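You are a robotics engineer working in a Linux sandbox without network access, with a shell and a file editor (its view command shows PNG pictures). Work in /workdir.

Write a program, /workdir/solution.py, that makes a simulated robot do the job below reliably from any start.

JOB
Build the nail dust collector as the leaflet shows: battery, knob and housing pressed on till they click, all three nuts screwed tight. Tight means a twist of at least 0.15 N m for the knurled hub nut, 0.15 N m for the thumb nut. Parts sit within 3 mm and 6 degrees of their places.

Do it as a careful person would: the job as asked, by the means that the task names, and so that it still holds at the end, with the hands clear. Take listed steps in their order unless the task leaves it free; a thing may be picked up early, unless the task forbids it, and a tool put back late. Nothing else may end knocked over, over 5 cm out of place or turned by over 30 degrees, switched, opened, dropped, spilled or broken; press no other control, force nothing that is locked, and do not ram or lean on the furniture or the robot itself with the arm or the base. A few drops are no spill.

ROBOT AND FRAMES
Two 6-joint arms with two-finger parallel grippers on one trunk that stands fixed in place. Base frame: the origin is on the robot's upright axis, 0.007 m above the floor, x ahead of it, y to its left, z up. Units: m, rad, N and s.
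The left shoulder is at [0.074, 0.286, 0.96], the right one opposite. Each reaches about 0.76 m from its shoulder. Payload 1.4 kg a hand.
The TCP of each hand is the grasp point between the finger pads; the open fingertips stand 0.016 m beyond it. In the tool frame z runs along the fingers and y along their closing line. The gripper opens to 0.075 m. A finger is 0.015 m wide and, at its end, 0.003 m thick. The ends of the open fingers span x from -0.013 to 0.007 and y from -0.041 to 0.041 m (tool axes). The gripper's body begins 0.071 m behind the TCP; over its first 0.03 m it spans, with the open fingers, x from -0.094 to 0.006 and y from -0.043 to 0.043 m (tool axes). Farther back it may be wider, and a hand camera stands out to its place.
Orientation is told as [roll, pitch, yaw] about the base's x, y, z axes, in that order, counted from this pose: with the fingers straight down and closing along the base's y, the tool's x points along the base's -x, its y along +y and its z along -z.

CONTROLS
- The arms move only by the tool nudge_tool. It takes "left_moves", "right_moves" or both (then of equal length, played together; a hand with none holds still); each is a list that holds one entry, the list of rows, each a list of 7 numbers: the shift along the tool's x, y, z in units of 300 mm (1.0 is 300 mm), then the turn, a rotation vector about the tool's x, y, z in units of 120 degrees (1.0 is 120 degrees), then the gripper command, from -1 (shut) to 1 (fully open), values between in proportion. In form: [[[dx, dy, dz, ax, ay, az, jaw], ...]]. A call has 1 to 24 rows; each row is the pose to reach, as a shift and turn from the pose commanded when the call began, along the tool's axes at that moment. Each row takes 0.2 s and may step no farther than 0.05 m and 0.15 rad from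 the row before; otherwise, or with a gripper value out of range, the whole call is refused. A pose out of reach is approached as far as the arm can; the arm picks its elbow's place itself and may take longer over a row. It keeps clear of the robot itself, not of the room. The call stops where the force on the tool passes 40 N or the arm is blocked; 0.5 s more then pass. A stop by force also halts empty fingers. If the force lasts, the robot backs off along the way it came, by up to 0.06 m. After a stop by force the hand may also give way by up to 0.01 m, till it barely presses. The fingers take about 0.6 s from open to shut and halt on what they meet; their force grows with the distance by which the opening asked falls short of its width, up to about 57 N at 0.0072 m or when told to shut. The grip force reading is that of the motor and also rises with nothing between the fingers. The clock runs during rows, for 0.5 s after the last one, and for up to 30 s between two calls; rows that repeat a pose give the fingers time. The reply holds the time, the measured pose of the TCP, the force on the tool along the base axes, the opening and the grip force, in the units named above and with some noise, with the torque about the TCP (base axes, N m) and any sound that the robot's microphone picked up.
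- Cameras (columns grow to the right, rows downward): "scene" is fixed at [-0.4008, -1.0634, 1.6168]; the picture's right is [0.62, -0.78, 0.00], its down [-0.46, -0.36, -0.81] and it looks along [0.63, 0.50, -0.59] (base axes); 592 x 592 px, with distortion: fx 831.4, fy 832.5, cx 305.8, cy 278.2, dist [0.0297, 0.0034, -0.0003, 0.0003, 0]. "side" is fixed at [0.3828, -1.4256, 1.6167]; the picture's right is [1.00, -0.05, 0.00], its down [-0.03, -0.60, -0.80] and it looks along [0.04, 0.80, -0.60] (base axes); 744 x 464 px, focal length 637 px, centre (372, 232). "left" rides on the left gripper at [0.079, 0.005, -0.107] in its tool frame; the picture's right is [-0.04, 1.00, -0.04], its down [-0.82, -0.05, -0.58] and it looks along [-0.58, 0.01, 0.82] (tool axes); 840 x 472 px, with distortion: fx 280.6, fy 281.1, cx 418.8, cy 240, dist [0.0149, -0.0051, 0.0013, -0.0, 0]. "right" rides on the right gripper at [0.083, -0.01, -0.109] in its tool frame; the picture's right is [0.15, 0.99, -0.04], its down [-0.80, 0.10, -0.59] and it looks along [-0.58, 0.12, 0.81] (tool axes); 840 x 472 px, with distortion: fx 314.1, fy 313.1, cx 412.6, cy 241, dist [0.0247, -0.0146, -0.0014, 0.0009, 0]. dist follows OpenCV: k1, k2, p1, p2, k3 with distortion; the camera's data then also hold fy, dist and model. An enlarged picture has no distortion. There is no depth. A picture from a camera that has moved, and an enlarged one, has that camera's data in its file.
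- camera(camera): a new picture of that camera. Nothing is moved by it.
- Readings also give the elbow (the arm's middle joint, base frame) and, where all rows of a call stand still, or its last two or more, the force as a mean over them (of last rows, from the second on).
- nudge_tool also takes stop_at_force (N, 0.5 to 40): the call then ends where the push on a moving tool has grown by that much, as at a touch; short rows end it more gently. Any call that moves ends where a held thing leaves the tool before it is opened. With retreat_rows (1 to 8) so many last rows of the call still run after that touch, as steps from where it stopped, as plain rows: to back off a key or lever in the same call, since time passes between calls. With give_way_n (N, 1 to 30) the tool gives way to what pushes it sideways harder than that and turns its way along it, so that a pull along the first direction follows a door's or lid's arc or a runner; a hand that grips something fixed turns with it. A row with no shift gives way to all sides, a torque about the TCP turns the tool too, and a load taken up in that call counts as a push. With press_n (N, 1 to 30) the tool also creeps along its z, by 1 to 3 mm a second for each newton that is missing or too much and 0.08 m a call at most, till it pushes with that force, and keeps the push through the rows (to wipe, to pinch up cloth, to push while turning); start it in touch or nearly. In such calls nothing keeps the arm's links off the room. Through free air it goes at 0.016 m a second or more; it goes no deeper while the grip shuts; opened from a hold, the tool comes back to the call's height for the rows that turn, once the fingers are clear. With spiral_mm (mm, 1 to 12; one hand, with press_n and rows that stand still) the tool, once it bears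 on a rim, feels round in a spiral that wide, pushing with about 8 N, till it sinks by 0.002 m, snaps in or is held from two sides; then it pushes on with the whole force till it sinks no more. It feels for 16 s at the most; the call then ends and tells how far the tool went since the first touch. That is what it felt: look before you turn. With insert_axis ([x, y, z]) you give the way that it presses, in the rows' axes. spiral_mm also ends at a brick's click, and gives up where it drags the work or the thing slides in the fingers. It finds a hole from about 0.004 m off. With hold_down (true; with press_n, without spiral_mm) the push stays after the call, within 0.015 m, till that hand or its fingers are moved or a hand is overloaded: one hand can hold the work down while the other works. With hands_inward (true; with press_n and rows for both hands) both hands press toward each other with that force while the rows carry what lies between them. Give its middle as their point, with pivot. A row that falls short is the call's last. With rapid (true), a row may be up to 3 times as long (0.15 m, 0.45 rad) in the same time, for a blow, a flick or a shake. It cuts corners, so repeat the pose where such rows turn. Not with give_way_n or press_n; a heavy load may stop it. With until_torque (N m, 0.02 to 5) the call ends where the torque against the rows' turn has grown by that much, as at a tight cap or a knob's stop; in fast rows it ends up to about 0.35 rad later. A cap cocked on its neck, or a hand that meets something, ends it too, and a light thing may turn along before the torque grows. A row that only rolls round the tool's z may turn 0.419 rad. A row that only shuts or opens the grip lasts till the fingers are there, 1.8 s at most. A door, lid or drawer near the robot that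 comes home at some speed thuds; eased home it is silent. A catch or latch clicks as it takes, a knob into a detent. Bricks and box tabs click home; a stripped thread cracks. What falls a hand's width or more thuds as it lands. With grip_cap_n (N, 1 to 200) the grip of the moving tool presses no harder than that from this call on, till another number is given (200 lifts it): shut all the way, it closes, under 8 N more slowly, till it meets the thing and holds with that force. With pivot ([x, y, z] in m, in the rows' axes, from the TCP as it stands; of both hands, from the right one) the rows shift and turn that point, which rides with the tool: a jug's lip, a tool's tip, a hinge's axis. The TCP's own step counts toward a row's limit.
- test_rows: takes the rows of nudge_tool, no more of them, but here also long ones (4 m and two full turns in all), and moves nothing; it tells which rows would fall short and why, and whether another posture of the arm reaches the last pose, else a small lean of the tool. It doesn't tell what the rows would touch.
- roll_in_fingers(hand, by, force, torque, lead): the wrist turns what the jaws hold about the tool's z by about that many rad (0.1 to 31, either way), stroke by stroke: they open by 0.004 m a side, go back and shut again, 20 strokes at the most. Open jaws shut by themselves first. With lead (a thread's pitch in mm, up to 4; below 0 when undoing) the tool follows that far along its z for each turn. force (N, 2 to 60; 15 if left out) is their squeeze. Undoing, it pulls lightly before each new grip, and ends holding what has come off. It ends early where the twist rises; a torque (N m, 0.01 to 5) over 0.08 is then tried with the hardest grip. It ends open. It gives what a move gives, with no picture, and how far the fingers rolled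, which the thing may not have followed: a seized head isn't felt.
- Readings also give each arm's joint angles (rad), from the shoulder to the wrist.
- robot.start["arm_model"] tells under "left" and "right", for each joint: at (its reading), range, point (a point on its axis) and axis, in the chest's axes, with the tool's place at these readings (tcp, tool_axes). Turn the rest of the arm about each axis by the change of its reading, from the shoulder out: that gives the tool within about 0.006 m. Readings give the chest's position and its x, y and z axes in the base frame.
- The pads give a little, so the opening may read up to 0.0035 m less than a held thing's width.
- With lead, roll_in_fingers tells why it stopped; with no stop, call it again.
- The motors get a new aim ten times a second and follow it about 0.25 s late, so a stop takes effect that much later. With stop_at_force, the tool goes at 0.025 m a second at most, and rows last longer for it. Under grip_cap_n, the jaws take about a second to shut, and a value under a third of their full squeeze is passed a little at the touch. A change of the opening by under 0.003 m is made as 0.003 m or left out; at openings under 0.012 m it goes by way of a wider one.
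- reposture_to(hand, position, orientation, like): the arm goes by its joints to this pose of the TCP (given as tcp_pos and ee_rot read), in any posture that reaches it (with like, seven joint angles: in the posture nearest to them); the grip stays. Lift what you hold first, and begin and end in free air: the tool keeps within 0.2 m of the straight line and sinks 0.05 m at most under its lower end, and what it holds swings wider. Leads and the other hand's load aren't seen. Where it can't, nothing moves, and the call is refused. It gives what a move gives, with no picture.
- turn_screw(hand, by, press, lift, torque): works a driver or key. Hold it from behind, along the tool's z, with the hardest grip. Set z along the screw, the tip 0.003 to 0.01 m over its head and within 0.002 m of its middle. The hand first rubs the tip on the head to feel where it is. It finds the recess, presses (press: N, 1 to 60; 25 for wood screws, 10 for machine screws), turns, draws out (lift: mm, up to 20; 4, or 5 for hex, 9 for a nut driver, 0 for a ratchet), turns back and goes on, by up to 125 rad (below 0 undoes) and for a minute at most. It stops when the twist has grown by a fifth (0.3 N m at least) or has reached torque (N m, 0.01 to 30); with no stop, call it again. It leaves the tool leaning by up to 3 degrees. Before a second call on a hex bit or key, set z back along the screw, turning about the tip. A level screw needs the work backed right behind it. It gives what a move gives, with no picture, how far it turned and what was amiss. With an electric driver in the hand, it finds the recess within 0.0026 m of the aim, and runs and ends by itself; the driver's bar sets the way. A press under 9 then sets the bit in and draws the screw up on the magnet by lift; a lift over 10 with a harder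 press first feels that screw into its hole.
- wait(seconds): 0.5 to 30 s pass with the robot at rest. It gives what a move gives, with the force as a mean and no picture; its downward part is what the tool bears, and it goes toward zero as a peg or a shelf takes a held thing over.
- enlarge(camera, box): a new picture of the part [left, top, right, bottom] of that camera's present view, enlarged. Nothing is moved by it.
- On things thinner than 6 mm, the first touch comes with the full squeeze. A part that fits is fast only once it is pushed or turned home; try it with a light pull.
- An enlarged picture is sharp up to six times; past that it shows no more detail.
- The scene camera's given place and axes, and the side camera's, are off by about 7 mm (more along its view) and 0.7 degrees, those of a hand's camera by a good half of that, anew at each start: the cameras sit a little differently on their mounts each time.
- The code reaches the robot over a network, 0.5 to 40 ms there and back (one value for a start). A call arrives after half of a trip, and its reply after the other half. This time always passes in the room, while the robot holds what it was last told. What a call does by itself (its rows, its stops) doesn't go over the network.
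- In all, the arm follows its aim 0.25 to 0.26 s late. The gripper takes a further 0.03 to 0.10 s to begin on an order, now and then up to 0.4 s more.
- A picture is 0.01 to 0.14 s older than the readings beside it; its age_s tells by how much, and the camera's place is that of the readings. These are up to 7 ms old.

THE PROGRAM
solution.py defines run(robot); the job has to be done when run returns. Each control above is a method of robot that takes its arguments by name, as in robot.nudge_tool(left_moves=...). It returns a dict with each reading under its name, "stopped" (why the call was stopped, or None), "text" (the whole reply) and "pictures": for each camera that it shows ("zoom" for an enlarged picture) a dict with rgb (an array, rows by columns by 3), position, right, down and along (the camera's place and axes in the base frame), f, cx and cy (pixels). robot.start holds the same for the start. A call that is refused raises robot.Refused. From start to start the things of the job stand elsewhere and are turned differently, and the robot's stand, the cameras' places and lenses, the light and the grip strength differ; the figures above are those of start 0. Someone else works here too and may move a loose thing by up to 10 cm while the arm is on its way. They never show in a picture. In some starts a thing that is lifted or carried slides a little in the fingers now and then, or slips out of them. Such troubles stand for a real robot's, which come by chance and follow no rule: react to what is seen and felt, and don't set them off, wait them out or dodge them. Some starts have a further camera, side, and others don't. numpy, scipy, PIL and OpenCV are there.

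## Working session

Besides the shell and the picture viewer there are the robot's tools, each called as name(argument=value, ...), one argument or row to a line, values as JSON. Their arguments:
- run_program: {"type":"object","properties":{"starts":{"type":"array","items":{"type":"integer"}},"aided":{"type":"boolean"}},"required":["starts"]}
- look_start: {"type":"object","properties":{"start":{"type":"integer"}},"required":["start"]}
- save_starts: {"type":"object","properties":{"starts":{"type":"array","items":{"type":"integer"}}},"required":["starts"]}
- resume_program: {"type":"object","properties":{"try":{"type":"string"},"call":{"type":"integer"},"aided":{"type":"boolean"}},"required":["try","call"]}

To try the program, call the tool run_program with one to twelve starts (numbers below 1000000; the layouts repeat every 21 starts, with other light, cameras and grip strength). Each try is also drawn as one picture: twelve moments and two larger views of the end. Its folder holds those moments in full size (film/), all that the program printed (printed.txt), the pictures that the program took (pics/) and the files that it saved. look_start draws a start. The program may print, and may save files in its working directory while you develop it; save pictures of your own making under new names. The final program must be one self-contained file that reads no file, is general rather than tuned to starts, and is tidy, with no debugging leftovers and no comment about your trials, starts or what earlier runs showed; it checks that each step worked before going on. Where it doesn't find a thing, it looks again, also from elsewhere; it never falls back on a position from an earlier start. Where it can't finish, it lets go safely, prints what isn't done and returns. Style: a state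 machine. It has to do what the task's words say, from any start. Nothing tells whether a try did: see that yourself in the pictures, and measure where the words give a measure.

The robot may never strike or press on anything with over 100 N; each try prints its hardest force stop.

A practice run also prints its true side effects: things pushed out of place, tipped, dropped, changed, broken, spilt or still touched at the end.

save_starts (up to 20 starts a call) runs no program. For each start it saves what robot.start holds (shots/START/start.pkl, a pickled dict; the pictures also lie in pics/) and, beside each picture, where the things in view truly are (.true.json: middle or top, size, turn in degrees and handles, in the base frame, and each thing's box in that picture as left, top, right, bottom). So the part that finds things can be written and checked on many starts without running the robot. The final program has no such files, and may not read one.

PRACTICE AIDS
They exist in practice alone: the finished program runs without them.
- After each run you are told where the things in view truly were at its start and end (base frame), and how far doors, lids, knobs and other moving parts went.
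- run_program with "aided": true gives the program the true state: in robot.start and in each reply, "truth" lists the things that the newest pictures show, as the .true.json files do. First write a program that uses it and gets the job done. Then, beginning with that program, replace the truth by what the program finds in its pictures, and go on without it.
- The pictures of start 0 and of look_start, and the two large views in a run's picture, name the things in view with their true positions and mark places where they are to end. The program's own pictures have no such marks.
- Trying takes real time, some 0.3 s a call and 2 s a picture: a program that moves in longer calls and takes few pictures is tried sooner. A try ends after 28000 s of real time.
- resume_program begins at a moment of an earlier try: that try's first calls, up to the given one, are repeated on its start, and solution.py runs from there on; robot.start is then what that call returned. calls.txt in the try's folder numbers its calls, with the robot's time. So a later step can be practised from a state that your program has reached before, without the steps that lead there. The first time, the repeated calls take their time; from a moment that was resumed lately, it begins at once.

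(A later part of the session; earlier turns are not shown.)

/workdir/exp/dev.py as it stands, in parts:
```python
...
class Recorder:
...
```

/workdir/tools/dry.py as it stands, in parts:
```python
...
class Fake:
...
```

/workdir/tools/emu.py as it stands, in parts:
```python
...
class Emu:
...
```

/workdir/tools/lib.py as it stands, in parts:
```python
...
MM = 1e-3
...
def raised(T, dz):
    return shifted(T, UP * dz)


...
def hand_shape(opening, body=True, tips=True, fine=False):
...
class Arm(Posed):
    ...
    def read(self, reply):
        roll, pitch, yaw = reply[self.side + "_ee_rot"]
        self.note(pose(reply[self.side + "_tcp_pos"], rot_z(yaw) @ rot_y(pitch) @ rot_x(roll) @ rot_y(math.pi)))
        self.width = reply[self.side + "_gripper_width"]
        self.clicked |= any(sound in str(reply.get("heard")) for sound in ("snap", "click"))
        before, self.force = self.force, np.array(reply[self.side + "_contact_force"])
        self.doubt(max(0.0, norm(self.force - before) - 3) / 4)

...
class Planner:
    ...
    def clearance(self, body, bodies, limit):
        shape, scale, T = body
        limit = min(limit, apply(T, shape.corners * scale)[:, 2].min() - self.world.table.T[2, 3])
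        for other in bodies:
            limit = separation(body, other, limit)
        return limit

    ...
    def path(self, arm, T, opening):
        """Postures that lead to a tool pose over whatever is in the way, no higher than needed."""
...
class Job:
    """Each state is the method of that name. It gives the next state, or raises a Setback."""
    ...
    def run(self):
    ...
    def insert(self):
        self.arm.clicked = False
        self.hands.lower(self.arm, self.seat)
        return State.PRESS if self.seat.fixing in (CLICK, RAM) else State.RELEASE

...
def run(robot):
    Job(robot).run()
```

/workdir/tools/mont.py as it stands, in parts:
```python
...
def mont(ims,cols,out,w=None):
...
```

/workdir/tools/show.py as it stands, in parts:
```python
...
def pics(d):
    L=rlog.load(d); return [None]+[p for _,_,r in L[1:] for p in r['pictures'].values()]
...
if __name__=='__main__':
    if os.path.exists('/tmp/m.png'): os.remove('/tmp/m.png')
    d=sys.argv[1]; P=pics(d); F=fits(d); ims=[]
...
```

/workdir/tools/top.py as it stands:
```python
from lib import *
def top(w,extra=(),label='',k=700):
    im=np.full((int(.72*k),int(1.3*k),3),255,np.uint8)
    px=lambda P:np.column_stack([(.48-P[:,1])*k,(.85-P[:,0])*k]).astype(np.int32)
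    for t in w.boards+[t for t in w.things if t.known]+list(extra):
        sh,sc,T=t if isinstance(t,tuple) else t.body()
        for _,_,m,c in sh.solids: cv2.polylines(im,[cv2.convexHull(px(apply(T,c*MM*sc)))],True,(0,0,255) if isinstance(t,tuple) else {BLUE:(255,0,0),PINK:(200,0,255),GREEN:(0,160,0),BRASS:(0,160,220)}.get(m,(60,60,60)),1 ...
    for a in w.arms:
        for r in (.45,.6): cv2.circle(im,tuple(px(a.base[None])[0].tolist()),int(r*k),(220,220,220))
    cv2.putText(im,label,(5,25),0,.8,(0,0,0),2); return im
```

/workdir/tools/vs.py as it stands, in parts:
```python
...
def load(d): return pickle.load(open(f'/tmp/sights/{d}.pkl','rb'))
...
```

```bash
cd /workdir && ./lg 018_130 174 206 'fit|STATE|NO|mv|held|SETB|sight r damper'; ./lg 018_130 238 248 'fit|STATE|NO|mv|held|SETB|sight r damper'; echo;  ./lg 018_139 193 231 'STATE|mv|SETB|sight r damper'
```

```text
174 p95  mv r 5 F [0.0 0.1 0.5] w 29.0 0.0 z 0.7867 
175 p96  sight r damper ok 0.90 sh 1.00 su 0 [-0.5 1.8 -0.1 -6. -0.1 -27.] err [13.4 11.5 -0.7] tilt 0/0 
175 p96  STATE grasp damper 
176 p96  mv r 5 F [-0.8 -0.5 1.2] w 29.0 0.1 z 0.7612 
177 p97  sight r damper ok 0.85 sh 1.00 su 1 [-0.4 0.6 0.2 -4.2 4.4 -24.4] err [13.8 12. -0.9] tilt 0/0 
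178 p97  mv r 3 F [-1.5 -0.6 1.3] w 29.0 0.0 z 0.7585 
179 p97  mv r 3 F [0.2 0.6 1.7] w 9.0 11.5 z 0.759 
179 p97  CALL nudge_tool | stopped in row 3 (right hand): the held thing left the tool; the commanded pose is now the measured one {} 
180 p97  mv r 2 F [0.1 0.5 0.4] w 11.5 2.5 z 0.759 
181 p97  mv r 3 F [-1.8 -1.9 0.2] w 13.8 0.1 z 0.7632 
181 p97  CALL nudge_tool | stopped in row 1 (right hand): the held thing left the tool; the commanded pose is now the measured one {} 
181 p97  SETBACK grasp the right arm was stopped: stopped in row 1 (right hand): the held thing left the tool; the commanded pose is now the measured one 
181 p97  STATE recover damper 
182 p97  mv r 0 F [-0.8 -0.4 -0.4] w 11.0 2.5 z 0.7633 
183 p97  mv r 2 F [-0.6 -0.4 -0.8] w 11.0 2.9 z 0.7633 
184 p97  mv r 3 F [0.4 -0.7 0.1] w 20.0 0.1 z 0.7633 
185 p97  mv r 9 F [0.3 -0.6 -0.9] w 20.0 0.2 z 0.832 
185 p97  STATE search damper 
190 p102  STATE choose damper scale 0.928 cpu 29 real 299 
190 p102  STATE approach damper damper right cost 0.1 seat r 0.40 tilt 7 w 13 
191 p102  mv r 3 F [1.0 1.7 -0.9] w 29.0 0.1 z 0.8292 
193 p103  mv r 4 F [0.4 0.5 0.5] w 29.0 0.0 z 0.7885 
194 p104  sight r damper ok 0.90 sh 1.00 su 0 [-0.9 0.5 0.2 -1.9 -0.1 1.6] err [13.5 10.9 -1.3] tilt 0/0 
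194 p104  STATE grasp damper 
195 p104  mv r 5 F [-0.3 -0.2 1.2] w 29.0 0.0 z 0.7625 
196 p105  sight r damper ok 0.84 sh 1.00 su 1 [-0.7 0.2 0.1 -0.6 3. -0.1] err [14. 11.1 -1.4] tilt 0/0 
197 p105  mv r 3 F [0.7 0.0 2.8] w 29.0 0.0 z 0.758 
198 p105  mv r 3 F [-2.4 -0.6 2.5] w 8.8 12.5 z 0.7579 
199 p105  mv r 3 F [-0.3 0.4 -0.4] w 11.0 2.2 z 0.7855 
200 p106  sight r damper ok 0.52 sh 0.67 su 31 [2.6 -0.6 2.7 -19.4 51.2 2.] err [11.3 9.1 4.4] tilt 3/6 
200 p106  STATE carry damper damper right cost 0.5 seat r 0.40 tilt 8 w 11 
201 p106  mv r 6 F [-1.5 -1.0 0.8] w 11.0 2.6 z 0.8039 
201 p106  STATE insert damper 
202 p107  held damper ok 0.48/0.52 err [11.8 8.9 3.5] tilt 1/5 
202 p107  fit [-2. -2.3 39.6 -6.6 5.4 0.] lag [1.2 0.5 -1.8] F [-1.5 -1. 0.8] 
203 p107  mv r 4 F [-0.3 -0.8 0.0] w 11.0 2.1 z 0.7873 
204 p108  sight r damper ok 0.79 sh 0.60 su 36 [-5.3 0.5 6.7 33.3 -18. 2.6] err [17.1 13. -3.8] tilt 2/4 
204 p108  held damper ok 0.38/0.79 err [17.1 13. -3.8] tilt 2/4 
205 p109  held damper ok 0.76/0.79 err [17.1 12.9 -3.9] tilt 2/4 
205 p109  SETBACK insert the damper is not where it was expected 
205 p109  STATE recover damper 
206 p109  mv r 0 F [-1.4 -1.2 0.7] w 11.0 1.9 z 0.7873 
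239 p121  mv r 3 F [-0.5 -0.1 -0.1] w 29.0 0.1 z 0.8005 
240 p122  sight r damper ok 0.78 sh 1.00 su 6 [0.1 1. 1.7 12.9 25.4 7.] err [13.1 10.8 -0.9] tilt 90/90 
240 p122  STATE grasp damper 
241 p122  mv r 6 F [-2.2 -0.7 -0.2] w 29.0 0.1 z 0.7692 
242 p123  sight r damper ok 0.76 sh 1.00 su 0 [-0.2 -0.2 0.1 1.6 1.4 -2.2] err [13.3 10.8 -1.1] tilt 90/90 
243 p123  mv r 3 F [2.5 2.8 4.8] w 29.0 0.0 z 0.7673 
244 p123  mv r 3 F [-2.7 -3.0 2.9] w 8.5 13.4 z 0.7669 
245 p123  mv r 3 F [0.5 0.3 -0.1] w 10.5 0.1 z 0.7926 
246 p124  sight r damper NO 0.42 sh 0.93 su 41 [0. 0. 0. 0. 0. 0.] err [14.5 12.5 24.6] tilt 90/90 
247 p125  sight r damper NO 0.75 sh 0.90 su 113 [0. 0. 0. 0. 0. 0.] err [14.5 12.5 24.6] tilt 90/90 
247 p125  held damper NO 0.09/0.76 err [14.5 12.5 24.6] tilt 90/90 
248 p126  sight r damper ok 0.73 sh 0.84 su 20 [-5.4 0.1 26.6 2.9 -17.4 -21.6] err [13.5 11.9 -2.] tilt 89/90 
248 p126  held damper ok 0.13/0.73 err [13.5 11.9 -2.] tilt 89/90 
248 p126  SETBACK grasp the damper is not where it was expected 
248 p126  STATE recover damper 

193 p97  sight r damper ok 0.72 sh 0.66 su 3 [-0.1 -0.7 0.9 214.8 7.2 -46.4] err [-2.3 6. -4.1] tilt 89/90 
193 p97  STATE grasp damper 
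194 p97  mv r 6 F [-2.5 -0.6 0.6] w 30.7 0.1 z 0.7653 
195 p98  sight r damper ok 0.77 sh 0.69 su 3 [-0.6 0.2 1.1 177.9 -1.4 -25.] err [-2.5 6.4 -4.9] tilt 89/90 
196 p98  mv r 3 F [-2.4 -1.2 1.5] w 30.7 0.0 z 0.762 
197 p98  mv r 3 F [-1.4 -0.7 1.3] w 12.3 3.0 z 0.7619 
198 p98  mv r 2 F [-1.5 -0.5 0.5] w 12.3 3.5 z 0.7627 
199 p98  mv r 3 F [-0.6 0.3 -1.5] w 12.3 2.7 z 0.7908 
200 p99  sight r damper ok 0.84 sh 0.59 su 1 [-0.4 0.2 0.7 2.5 17.6 0.7] err [-2.9 7.6 -6.2] tilt 88/90 
200 p99  STATE carry damper damper right cost 15.8 [389.9 -102.2] r 0.45 tilt 7 w 12 
201 p99  mv r 16 F [-0.7 -0.5 0.6] w 12.3 3.2 z 0.7774 
201 p99  STATE set_down damper 
203 p100  mv r 4 F [0.1 -0.2 -0.3] w 12.3 2.6 z 0.7609 
204 p100  mv r 1 F [-0.9 0.0 0.4] w 12.3 3.1 z 0.7575 
205 p100  mv r 1 F [-1.4 -0.6 0.1] w 12.3 2.4 z 0.7544 
206 p100  mv r 1 F [-0.9 -0.3 1.2] w 12.3 2.5 z 0.7506 
207 p100  mv r 1 F [-0.9 -0.1 1.9] w 12.3 2.9 z 0.7497 
207 p100  SETBACK set_down the right arm was stopped: stopped in row 1 (right hand): the held thing left the tool; the commanded pose is now the measured one 
207 p100  STATE recover damper 
208 p100  mv r 0 F [-0.1 0.2 3.1] w 12.3 2.6 z 0.7497 
209 p100  mv r 2 F [-0.9 0.6 1.8] w 12.3 2.7 z 0.7497 
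210 p100  mv r 3 F [1.5 -1.6 4.4] w 21.0 0.0 z 0.7499 
211 p100  mv r 9 F [-0.1 0.1 -0.1] w 21.3 0.0 z 0.8192 
211 p100  STATE search damper 
216 p105  STATE choose damper scale 1.020 cpu 31 real 335 
216 p105  STATE approach damper damper right cost 1.0 seat r 0.38 tilt 14 w 14 
217 p105  mv r 5 F [-2.5 -0.9 -0.2] w 30.2 0.0 z 0.8271 
219 p106  mv r 15 F [2.3 -0.6 1.8] w 75.0 0.1 z 1.0397 
220 p106  mv l 17 F [-1.6 2.0 0.2] w 30.2 0.1 z 0.7934 
222 p107  mv l 3 F [-0.7 0.2 0.1] w 30.2 0.1 z 0.7886 
223 p108  STATE grasp damper 
224 p108  mv l 5 F [0.0 -0.4 0.2] w 30.2 0.2 z 0.7605 
226 p109  mv l 3 F [-0.8 -0.1 1.4] w 30.2 0.0 z 0.757 
228 p110  mv l 3 F [-1.7 2.6 0.7] w 30.2 0.2 z 0.7577 
229 p110  mv l 3 F [1.6 -2.5 2.0] w 11.0 6.9 z 0.7575 
230 p110  mv l 3 F [-1.7 3.2 -0.8] w 11.0 7.6 z 0.7858 
231 p111  SETBACK grasp no way to go on with this part 
231 p111  STATE recover damper 
```

```bash
cd /workdir && ls runs | tr '\n' ' '; ls exp; grep -l grip_cap exp/*.py; cat > /tmp/q.py <<'E'
import sys,glob; sys.path.insert(0,'/workdir/tools'); import rlog,os
for d in sorted(glob.glob('/workdir/runs/*')):
    if not os.path.exists(d+'/log.pkl'): continue
    L=rlog.load(d); out=[]; left=0
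    for n,(name,kw,r) in enumerate(L):
        if kw.get('grip_cap_n',200)<100: left=5; out.append('\n  [%d] cap%g:'%(n,kw['grip_cap_n']))
        if left and name=='nudge_tool':
            h='left' if 'left_moves' in kw else 'right'; left-=1
            out.append('%.1f>%.1f/%.1f%s'%((kw[h+'_moves'][0][-1][6]+1)*37.5,r[h+'_gripper_width']*1e3,r[h+'_grip_force'],'!' if r['stopped'] else ''))
    if out: print(d,' '.join(out)[:2500])
E
python /tmp/q.py
```

```text
012_start33 012_start40 012_start54 012_start75 012_start82 012_start96 013_start105 013_start106 013_start107 013_start108 013_start109 013_start110 013_start111 013_start112 013_start113 013_start118 013_start122 014_start114 014_start115 014_start116 014_start117 014_start119 014_start120 014_start121 014_start123 014_start124 014_start125 015_start128 015_start130 015_start132 015_start139 016_start128 016_start130 016_start132 016_start139 017_start128 017_start139 018_start128 018_start130 018_start132 018_start139 dev.py
e1.py
e2.py
g1.py
p1.py
p2.py
p3.py
s1.py
seed.py
simple.py
sol016.py
exp/g1.py
exp/p1.py
/workdir/runs/017_start128 
  [96] cap3: 0.0>10.7/5.1 0.0>10.7/5.5 0.0>10.7/5.2 0.0>10.7/5.2 0.0>10.7/5.6 
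  [107] cap8: 0.0>9.8/9.6 0.0>9.8/9.2 0.0>9.8/9.5 0.0>9.8/9.8 0.0>9.8/9.5 
  [118] cap15: 0.0>9.0/15.7 0.0>9.0/15.4 0.0>9.0/16.1 0.0>9.0/15.2 0.0>9.0/15.7
/workdir/runs/017_start139 
  [94] cap3: 0.0>8.3/26.5 0.0>8.3/26.9 0.0>8.3/26.5 0.0>8.3/26.6 0.0>8.3/26.7 
  [105] cap8: 0.0>11.0/6.9 0.0>11.0/6.8 0.0>11.0/7.8 0.0>11.0/7.2 0.0>11.0/7.3 
  [116] cap15: 0.0>10.3/10.6 0.0>10.3/10.1 0.0>10.3/9.9 0.0>10.3/10.3 0.0>10.3/10.7
```

```bash
cd /workdir && cat exp/g1.py; cat > /tmp/q.py <<'E'
import sys,glob; sys.path.insert(0,'/workdir/tools'); import rlog,os
for d in sorted(glob.glob('/workdir/runs/01[5-8]*')):
    if not os.path.exists(d+'/log.pkl'): continue
    L=rlog.load(d); out=[]; prev={'left':75,'right':75}; left=0
    for n,(name,kw,r) in enumerate(L):
        if name=='nudge_tool':
            h='left' if 'left_moves' in kw else 'right'; o=(kw[h+'_moves'][0][-1][6]+1)*37.5
            if 5<o<13.5 and prev[h]>15: left=3; out.append('\n  [%d] %s %.1f>%.2f:'%(n,h[0],prev[h],o))
            prev[h]=o
            if left: left-=1; out.append('%.1f/%.1f%s'%(r[h+'_gripper_width']*1e3,r[h+'_grip_force'],'!' if r['stopped'] else ''))
    if out: print(d,' '.join(out)[:900])
E
python /tmp/q.py
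```

```text
def run(robot):
    global JOB
    JOB = J = Job(Recorder(robot)); w = J.world
    J.survey(); J.berthed = True
    for s in J.seats[:2]: s.done = True
    J.choose(); J.approach(); m = J.move; arm = m.arm; thing = m.thing; planned = thing.middle
    modes = [('pos', 1.2), ('pos', 2), ('pos', 3), ('pos', 5), ('cap', 3), ('cap', 8), ('cap', 15), ('cap', 200)]
    for mode, v in modes:
        for dz in (3, 0):
            thing.loosen(spread((2, 2, 0), 0)); w.look(arm.camera, [thing]); arm.go(shifted(m.hand, thing.middle - planned + UP * dz * MM))
        out = []
        def rec(): out.append('%.1f/%.0f' % (arm.width * 1e3, REC.last[arm.side + '_grip_force']))
        if mode == 'pos': arm.jaws(m.width - v * MM)
        else: arm.play([arm.aim] * 3, 0.0, grip_cap_n=v)
        rec(); arm.rise(0.01); rec(); arm.play([arm.aim] * 18); rec(); arm.play([arm.aim] * 18); rec()
        w.snap(arm.camera, apply(arm.T, PINCH)[None], 0.02); arm.rise(-0.01); arm.jaws(0.025); rec()
        print(mode, v, '%.1f' % (m.width * 1e3), *out, 'p', REC.pics)
    arm.rise(0.04)
/workdir/runs/016_start128 
  [160] r 29.3>12.08: 12.3/2.0 12.3/2.4 12.3/2.1 
  [190] r 29.3>12.06: 11.0/5.8 11.0/6.5 11.0/5.9 
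  [233] r 29.3>12.12: 12.4/0.0 12.4/0.1 12.4/0.0 
  [255] r 29.3>12.12: 12.4/0.2 12.4/0.1 12.4/0.1 
  [277] r 29.3>12.13: 12.4/0.1 12.4/0.0 12.4/0.0 
  [299] r 29.3>12.13: 12.4/0.0 12.4/0.1 12.4/0.1 
  [323] r 29.3>12.13: 12.4/0.1 12.4/0.0 12.4/0.0 
  [347] r 29.3>12.13: 12.4/0.1 12.4/0.0 12.4/0.0 
  [369] r 29.3>12.13: 12.5/0.2 12.5/0.7 12.5/0.2 
  [407] r 29.3>12.14: 12.3/48.9! 12.3/49.0 12.3/48.8 
  [439] r 29.0>11.84: 12.3/0.2 12.3/0.1 12.3/0.1 
  [461] r 29.0>11.93: 12.3/0.0 12.3/0.1 12.3/0.5 
  [485] r 29.3>12.14: 12.4/0.0 12.4/0.1 12.4/0.1 
  [507] r 29.3>12.14: 10.8/6.3 10.8/6.6 10.8/6.1 
  [551] r 29.3>12.13: 12.2/1.8 12.2/1.6 12.2/2.0 
  [584] r 29.3>12.13: 12.5/1.2 12.5/1.7 12.5/1.9 
  [619] r 29.3>12.13: 12.1/14.5 12.1/14.1 12.1/14.6 
  [652] r 29.3>12.14: 12.3/0.9 12.3/1.5 12
/workdir/runs/016_start132 
  [204] r 29.1>11.91: 12.0/0.2 12.1/0.5 12.1/1.1 
  [245] r 29.1>11.89: 12.4/2.4 12.0/1.4 12.0/1.0 
  [268] r 29.1>11.90: 12.2/0.2 12.2/0.1 12.2/0.0 
  [296] l 29.1>11.87: 12.1/0.5 12.1/0.4 12.1/1.0 
  [340] r 29.1>11.88: 12.0/2.5 12.0/2.5 12.0/1.8 
  [374] r 29.1>11.89: 12.2/0.3 12.2/0.5 12.2/0.1 
  [425] r 26.3>9.12: 9.2/3.5 9.2/3.4 9.2/3.5 
  [449] r 29.0>11.61: 11.4/1.9 11.4/1.5 11.4/1.3 
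  [472] r 29.1>11.89: 11.9/1.9 11.9/2.6 11.9/2.5 
  [513] r 29.1>11.90: 12.4/2.3 12.4/2.0 12.4/2.5
/workdir/runs/016_start139 
  [165] r 30.3>13.08: 12.0/5.3 12.0/6.2 12.0/5.5 
  [231] r 30.3>13.10: 13.5/0.4 13.5/0.2 13.5/0.9 
  [260] r 30.3>13.09: 11.8/5.4 11.8/6.5 11.8/5.6 
  [332] r 30.3>13.10: 13.5/2.0 13.5/1.3 13.5/1.3 
  [372] r 30.3>13.10: 13.5/1.8 13.5/1.1 13.5/2.1
/workdir/runs/017_start128 
  [52] r 29.3>12.13: 12.5/0.1 12.5/0.1 12.5/0.0 
  [63] r 25.0>11.33: 10.9/0.2 11.4/2.4 11.4/2.8 
  [74] r 25.0>10.33: 11.1/3.4 11.1/3.2 11.1/3.4 
  [85] r 25.0>8.33: 9.9/8.7 9.9/9.6 9.9/9.1
/workdir/runs/017_start139 
  [49] r 30.3>13.10: 13.2/2.5 13.2/2.1 13.2/2.0 
  [60] r 25.0>12.30: 12.7/3.2 12.7/3.4 12.7/3.4 
  [71] r 25.0>11.30: 12.3/6.1! 12.0/4.1 12.0/3.3 
  [83] r 25.0>9.30: 9.5/15.7 9.5/15.2 9.5/15.8
/workdir/runs/018_start128 
  [149] r 29.3>11.07: 11.6/3.7 11.6/3.9 11.6/4.4 
  [181] r 29.3>11.05: 11.6/2.6 11.6/2.3 11.6/2.1 
  [208] r 28.9>10.74: 11.3/2.1 11.4/2.7 11.3/3.0 
  [231] r 29.3>11.08: 10.4/9.1! 13.8/0.1 11.3/3.3 
  [260] r 29.3>11.08: 11.3/2.9 11.3/3.2 11.3/3.0
/workdir/runs/018_start130 
  [179] r 29.0>10.79: 9.0/11.5! 11.5/2.5 13.8/0.1! 
  [198] r 29.0>10.80: 8.8/12.5 11.0/2.2 11.0/2.6 
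  [222] r 26.3>8.18: 9.0/4.7 9.0/4.0 9.0/3.8 
  [244] r 28.7>10.48: 8.5/13.4 10.5/0.1 10.5/0.1 
  [265] r 28.9>10.56: 11.0/2.6 11.0/2.6 11.0/2.9 
  [287] r 29.0>10.81: 11.2/1.8 11.2/1.4 11.2/1.8
/workdir/runs/018_start132 
  [161] r 29.1>10.86: 11.0/2.9 11.0/2.9 11.0/3.0 
  [192] r 29.1>10.86: 9.6/8.6! 11.2/3.0 11.2/2.9 
  [220] r 29.1>10.86: 9.2/11.5 11.0/0.1 11.0/0.0 
  [241] r 29.1>10.86: 11.2/2.1 11.2/2.6 11.2/1.7
/workdir/runs/018_start139 
  [158] r 30.3>12.07: 11.8/6.6! 11.8/6.5 11.8/6.4 
  [197] r 29.9>12.08: 12.3/3.0! 12.3/3.5! 12.3/2.7 
  [229] l 30.3>11.91: 11.0/6.9 11.0/7.6 11.0/7.5
```

```bash
cd /workdir && grep -n "STATE\|SETB" /tmp/dry/4/my.txt | sed -n 26,40p; cat src/40_belief.py | sed -n 1,102p
```

```text
96:[68 p0 96s] STATE carry damper damper right cost 0.6 seat r 0.38 tilt 7 w 11
98:[69 p0 98s] STATE insert damper
102:[72 p0 101s] STATE release damper
106:[75 p0 104s] STATE check damper
107:[75 p0 104s] STATE choose damper scale 0.925 cpu 3 real 3
108:[75 p0 104s] STATE approach damper damper right cost 0.1 seat r 0.37 tilt 7 w 13
111:[77 p0 107s] STATE grasp damper
116:[81 p0 112s] STATE carry damper damper right cost 0.6 seat r 0.37 tilt 7 w 11
118:[82 p0 115s] STATE insert damper
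122:[85 p0 118s] STATE release damper
126:[88 p0 121s] STATE check damper
127:[88 p0 121s] STATE choose damper scale 0.925 cpu 4 real 3
128:[88 p0 121s] STATE approach damper damper right cost 0.1 seat r 0.44 tilt 7 w 13
131:[90 p0 125s] STATE grasp damper
136:[94 p0 130s] STATE carry damper damper right cost 0.6 seat r 0.44 tilt 7 w 11


# ---------------------------------------------------------------- what is believed about all poses

class Belief:
    """One error-state Kalman filter for the arms' faults, the cameras' mounts, the kit's size and all poses."""
    SIZE = 200

    def __init__(self):
        self.P = np.zeros((self.SIZE, self.SIZE))
        self.members, self.used, self.scale = [], 0, 1.0
        self.states = self.enlist(self, [0.05])

    def enlist(self, member, sigmas):
        states = self.used + np.arange(len(sigmas))
        self.P[states, states] = np.square(sigmas)
        self.members.append(member)
        self.used += len(sigmas)
        return states

    def correct(self, change):
        self.scale *= math.exp(change[0])

    def update(self, H, information, residual, pull=0.0):
        """residual() is what was measured less what is believed."""
        PH = self.P @ H.T
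        gain = PH @ np.linalg.inv(np.eye(len(H)) + information @ H @ PH)
        done = np.zeros(self.SIZE)
        for _ in range(2):
            change = gain @ (information @ (residual() + H @ done) + pull) - done
            done += change
            for member in self.members:
                member.correct(change[member.states])
        self.P -= gain @ information @ PH.T
        self.P = (self.P + self.P.T) / 2


class Posed:
    """Something with a pose T, and a jacobian that tells how the filter's state nudges it."""
    scaled = False

    def seen_from(self, other):
        return inv(other.T) @ self.T

    def jacobian_from(self, other):
        T = other.T
        return twice(T[:3, :3].T) @ (self.jacobian() - lever(self.T[:3, 3] - T[:3, 3]) @ other.jacobian())


class Frame(Posed):
    """An uncertain pose that rides on a parent, or stands in the base frame."""

    def __init__(self, belief, parent, local, sigmas):
        self.belief, self.parent, self.local = belief, parent, local
        self.states = belief.enlist(self, sigmas)

    @property
    def T(self):
        return self.parent.T @ self.local if self.parent else self.local

    def correct(self, change):
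        self.local = nudged(self.local, change)

    def jacobian(self):
        J, R = np.zeros((6, Belief.SIZE)), np.eye(3)
        if self.parent:
            R = self.parent.T[:3, :3]
            J = lever(R @ self.local[:3, 3]) @ self.parent.jacobian()
        J[:, self.states] = twice(R)
        return J

    def attach(self, parent):
        H, P = self.jacobian_from(parent), self.belief.P
        self.local, self.parent = self.seen_from(parent), parent
        P[self.states] = H @ P
        P[:, self.states] = P @ H.T

    def loosen(self, sigmas, about=None):
        """It may have moved by so much, along its parent's axes and about a point in its parent's frame."""
        L = np.eye(6) if about is None else lever(self.local[:3, 3] - about)
        self.belief.P[np.ix_(self.states, self.states)] += L @ np.diag(sigmas ** 2) @ L.T

    def put(self, parent, T, sigmas):
        self.parent, self.local = parent, inv(parent.T) @ T
        self.belief.P[self.states] = self.belief.P[:, self.states] = 0.0
        self.loosen(sigmas)

    def pin(self, local, sigmas):
        """Takes it as measured that the frame has this pose on its parent."""
        self.belief.update(self.jacobian_from(self.parent), np.diag(sigmas ** -2.0), lambda: gap(local, self.local))


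def camera_pose(picture):
    U, _, V = np.linalg.svd(np.array([picture["right"], picture["down"], picture["along"]]).T)
    return pose(picture["position"], U @ V)


class Camera(Frame):
    def __init__(self, belief, name, picture, arm=None):
        self.name, self.whole = name, View(picture)
        self.given = inv(arm.reading) @ camera_pose(picture) if arm else camera_pose(picture)
        super().__init__(belief, arm, self.given, spread(5, 0.4) if arm else spread(9, 0.7))
```

View /tmp/dry/fail4.png

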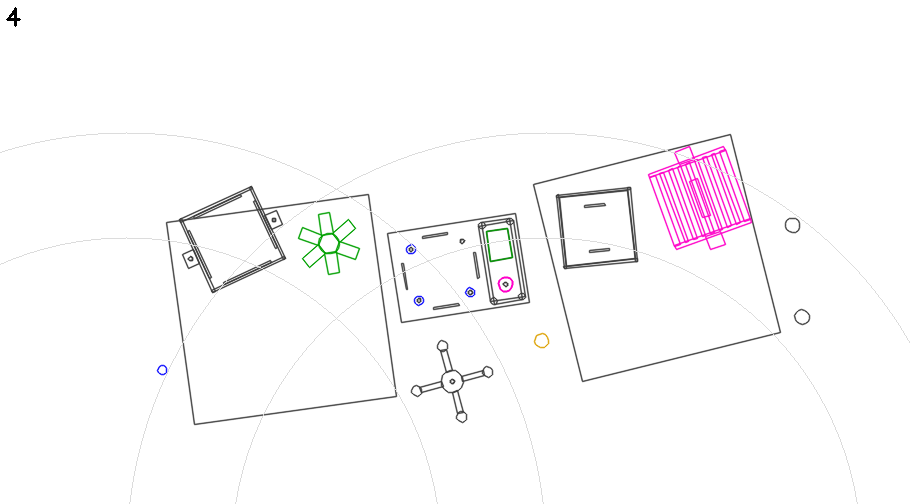

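```bash
cd /workdir && grep -n "STATE\|SETB\|mv" /tmp/dry/4/my.txt | sed -n '/\[101 /,/\[118 /p' | cut -c1-150
```

```text
145:[101 p0 139s]      mv r 1 F [0, 0, 0] M [-0.01, 0.01, -0.01] w 20.8 0.1 z 0.80063
146:[101 p0 139s] STATE check damper
147:[101 p0 139s] STATE choose damper scale 0.925 cpu 4 real 3
148:[101 p0 139s] STATE approach damper damper left cost 4.0 [295. 120.] r 0.27 tilt 7 w 13
149:[102 p0 143s]      mv r 14 F [0, 0, 0] M [-0.01, 0.01, -0.01] w 75.0 0.1 z 1.0399
150:[103 p0 145s]      mv l 9 F [0, 0, 0] M [0.02, -0.01, 0.0] w 28.9 0.0 z 0.82094
151:[104 p0 146s]      mv l 3 F [0, 0, 0] M [0.02, -0.01, 0.0] w 28.9 0.0 z 0.78093
152:[104 p0 146s] STATE grasp damper
153:[105 p0 147s]      mv l 5 F [0, 0, 0] M [0.02, -0.01, 0.0] w 28.9 0.0 z 0.75542
154:[106 p0 149s]      mv l 3 F [0, 0, 0] M [0.02, -0.01, 0.0] w 28.9 0.0 z 0.75242
155:[107 p0 150s]      mv l 3 F [0, 0, 0] M [0.02, -0.01, 0.0] w 10.7 0.0 z 0.75242
156:[108 p0 151s]      mv l 3 F [0, 0, 0] M [0.02, -0.01, 0.0] w 10.7 0.0 z 0.78242
157:[108 p0 151s] SETBACK grasp no way to go on with this part
158:[108 p0 151s] STATE recover damper
159:[109 p0 151s]      mv r 0 F [0, 0, 0] M [-0.01, 0.01, -0.01] w 75.0 0.1 z 1.0399
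160:[110 p0 152s]      mv l 2 F [0, 0, 0] M [0.02, -0.01, 0.0] w 10.7 0.0 z 0.78242
161:[111 p0 153s]      mv l 5 F [0, 0, 0] M [0.02, -0.01, 0.0] w 10.7 0.0 z 0.81742
162:[111 p0 153s] STATE choose damper scale 0.925 cpu 5 real 4
163:[111 p0 153s] STATE carry damper damper left cost 4.0 [321. 248.] r 0.27 tilt 7 w 13
164:[112 p0 155s]      mv l 5 F [0, 0, 0] M [0.02, -0.01, 0.0] w 10.7 0.0 z 0.77342
165:[112 p0 155s] STATE set_down damper
166:[113 p0 156s]      mv l 4 F [0, 0, 0] M [0.02, -0.01, 0.0] w 10.7 0.0 z 0.75842
167:[114 p0 157s]      mv l 1 F [0, 0, 0] M [0.02, -0.01, 0.0] w 10.7 0.0 z 0.75542
168:[115 p0 157s]      mv l 1 F [0, 0, np.float64(0.1)] M [0.02, -0.01, 0.0] w 10.7 0.0 z 0.75251
169:[116 p0 158s]      mv l 1 F [0, 0, np.float64(5.2)] M [0.02, -0.01, 0.0] w 10.7 0.0 z 0.75251
170:[117 p0 159s]      mv l 2 F [0, 0, 0] M [0.02, -0.01, 0.0] w 10.7 0.0 z 0.75251
171:[118 p0 160s]      mv l 3 F [0, 0, 0] M [0.02, -0.01, 0.0] w 20.8 0.0 z 0.75251
```

```bash
cd /workdir && sed -n '/def separation/,$p' src/20_shape.py; sed -n '/def done/,/def hits/p' src/20_shape.py; cat > /tmp/dbg.py <<'E'
import sys; sys.argv=['x']; exec(open('/workdir/tools/dry.py').read().split('for st in map')[0])
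_rp=Job.replan
def rp(s):
    try: _rp(s)
    except Setback:
        f=Planner.crowding; R=[]
        def cr(p,T,o,h,b):
            v=f(p,T,o,h,b); R.append((o,v,p.clearance((hand_shape(round(o/MM)),1.,raised(T,5*MM)),[h],.004),p.clearance((hand_shape(round(o/MM)),1.,raised(T,5*MM)),b,.004))); return v
        Planner.crowding=cr; s.errand(); print(len(R),R[-3:]); os._exit(0)
Job.replan=rp
st=4; rng=np.random.default_rng(st); e=Emu(105+st%21); F=Fake(e); lib.JOB=J=Job(lib.Recorder(F)); F.T={a.side:a.reading for a in J.world.arms}; F.cmd=dict(F.T); J.run()
E
./b; OMP_NUM_THREADS=1 python -u /tmp/dbg.py
```

```text
def separation(a, b, limit):
    """About how far apart two bodies (shape, scale, pose) are, up to the limit."""
    for (shape, scale, T), (other, other_scale, other_T) in ((a, b), (b, a)):
        relative = inv(T) @ other_T
        if norm(apply(relative, other.middle * other_scale) - shape.middle * scale) > (
                shape.extent * scale + other.extent * other_scale + limit):
            break
        points = apply(relative, other.probes * other_scale) / scale
        points = points[np.all((points > shape.low - abs(limit)) & (points < shape.high + abs(limit)), 1)]
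        if len(points):
            limit = min(limit, shape.distance(points).min() * scale)
    return limit
    def done(self):
        s = np.array(self.samples).reshape(-1, 16)
        s = s[np.random.default_rng(0).permutation(len(s))]
        self.anchor, self.tangent, self.n1, self.n2 = s[:, 0:3] * MM, s[:, 3:6], s[:, 6:9], s[:, 9:12]
        self.radius, self.side = s[:, 12] * MM, s[:, 13]
        self.material, self.owner = s[:, 14].astype(int), s[:, 15].astype(int)
        self.normals = np.vstack([solid[0] for solid in self.solids])
        self.offsets = np.concatenate([solid[1] for solid in self.solids]) * MM
        self.first = np.cumsum([0] + [len(solid[1]) for solid in self.solids[:-1]])
        self.materials = np.array([solid[2] for solid in self.solids])
        self.corners = np.vstack([solid[3] for solid in self.solids]) * MM
        self.low, self.high = self.corners.min(0), self.corners.max(0)
        self.middle = (self.low + self.high) / 2
        self.extent = np.linalg.norm(self.corners - self.middle, axis=1).max()
        self.probes = np.vstack([self.corners, self.anchor[:200]])
        return self

    def hits(self, eye, points):
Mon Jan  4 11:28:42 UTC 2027
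609 [(0.019749999999999997, np.float64(0.571559386059434), np.float64(0.002865976799781536), 0.004), (0.019749999999999997, np.float64(0.5715593860594869), np.float64(0.0028659767997814838), 0.004), (0.019749999999999997, np.float64(0.571559386059434), np.float64(0.002865976799781536), 0.004)]
```

```bash
cd /workdir && cat runs/017_start139/printed.txt | cut -c1-100; python - <<'E'
import sys; sys.path.insert(0,'/workdir/tools')
from show import *
d='017_start139'; P=pics(d); ims=[]
for l in open(f'/workdir/runs/{d}/printed.txt'):
    if ' p ' in l:
        n=int(l.split()[-1]); im=cv2.imread(P[n]['file']); im=(255*(im/255.)**.6).astype(np.uint8)[100:420,260:580].copy(); cv2.putText(im,l[:7],(5,25),0,.8,(0,0,255),2); ims.append(im)
os.remove('/tmp/m.png'); mont(ims,4,'/tmp/m.png',400)
E
```

```text
pos 1.2 14.3 13.2/2 13.2/2 13.2/2 13.2/2 25.3/0 p 39
pos 2 14.3 12.7/3 12.7/3 12.7/3 12.7/3 24.8/0 p 42
pos 3 14.3 12.0/4 12.0/3 12.0/4 12.0/5 25.0/0 p 45
pos 5 14.3 9.5/16 9.5/15 9.5/16 9.5/16 24.5/0 p 48
cap 3 14.3 8.3/26 8.3/27 8.3/26 8.3/27 25.3/0 p 51
cap 8 14.3 11.0/7 11.0/7 11.0/8 11.0/7 25.0/0 p 54
cap 15 14.3 10.3/11 10.3/10 10.3/10 10.3/10 25.3/0 p 57
cap 200 14.3 7.0/59 7.0/58 7.0/59 7.0/58 25.0/0 p 60
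```

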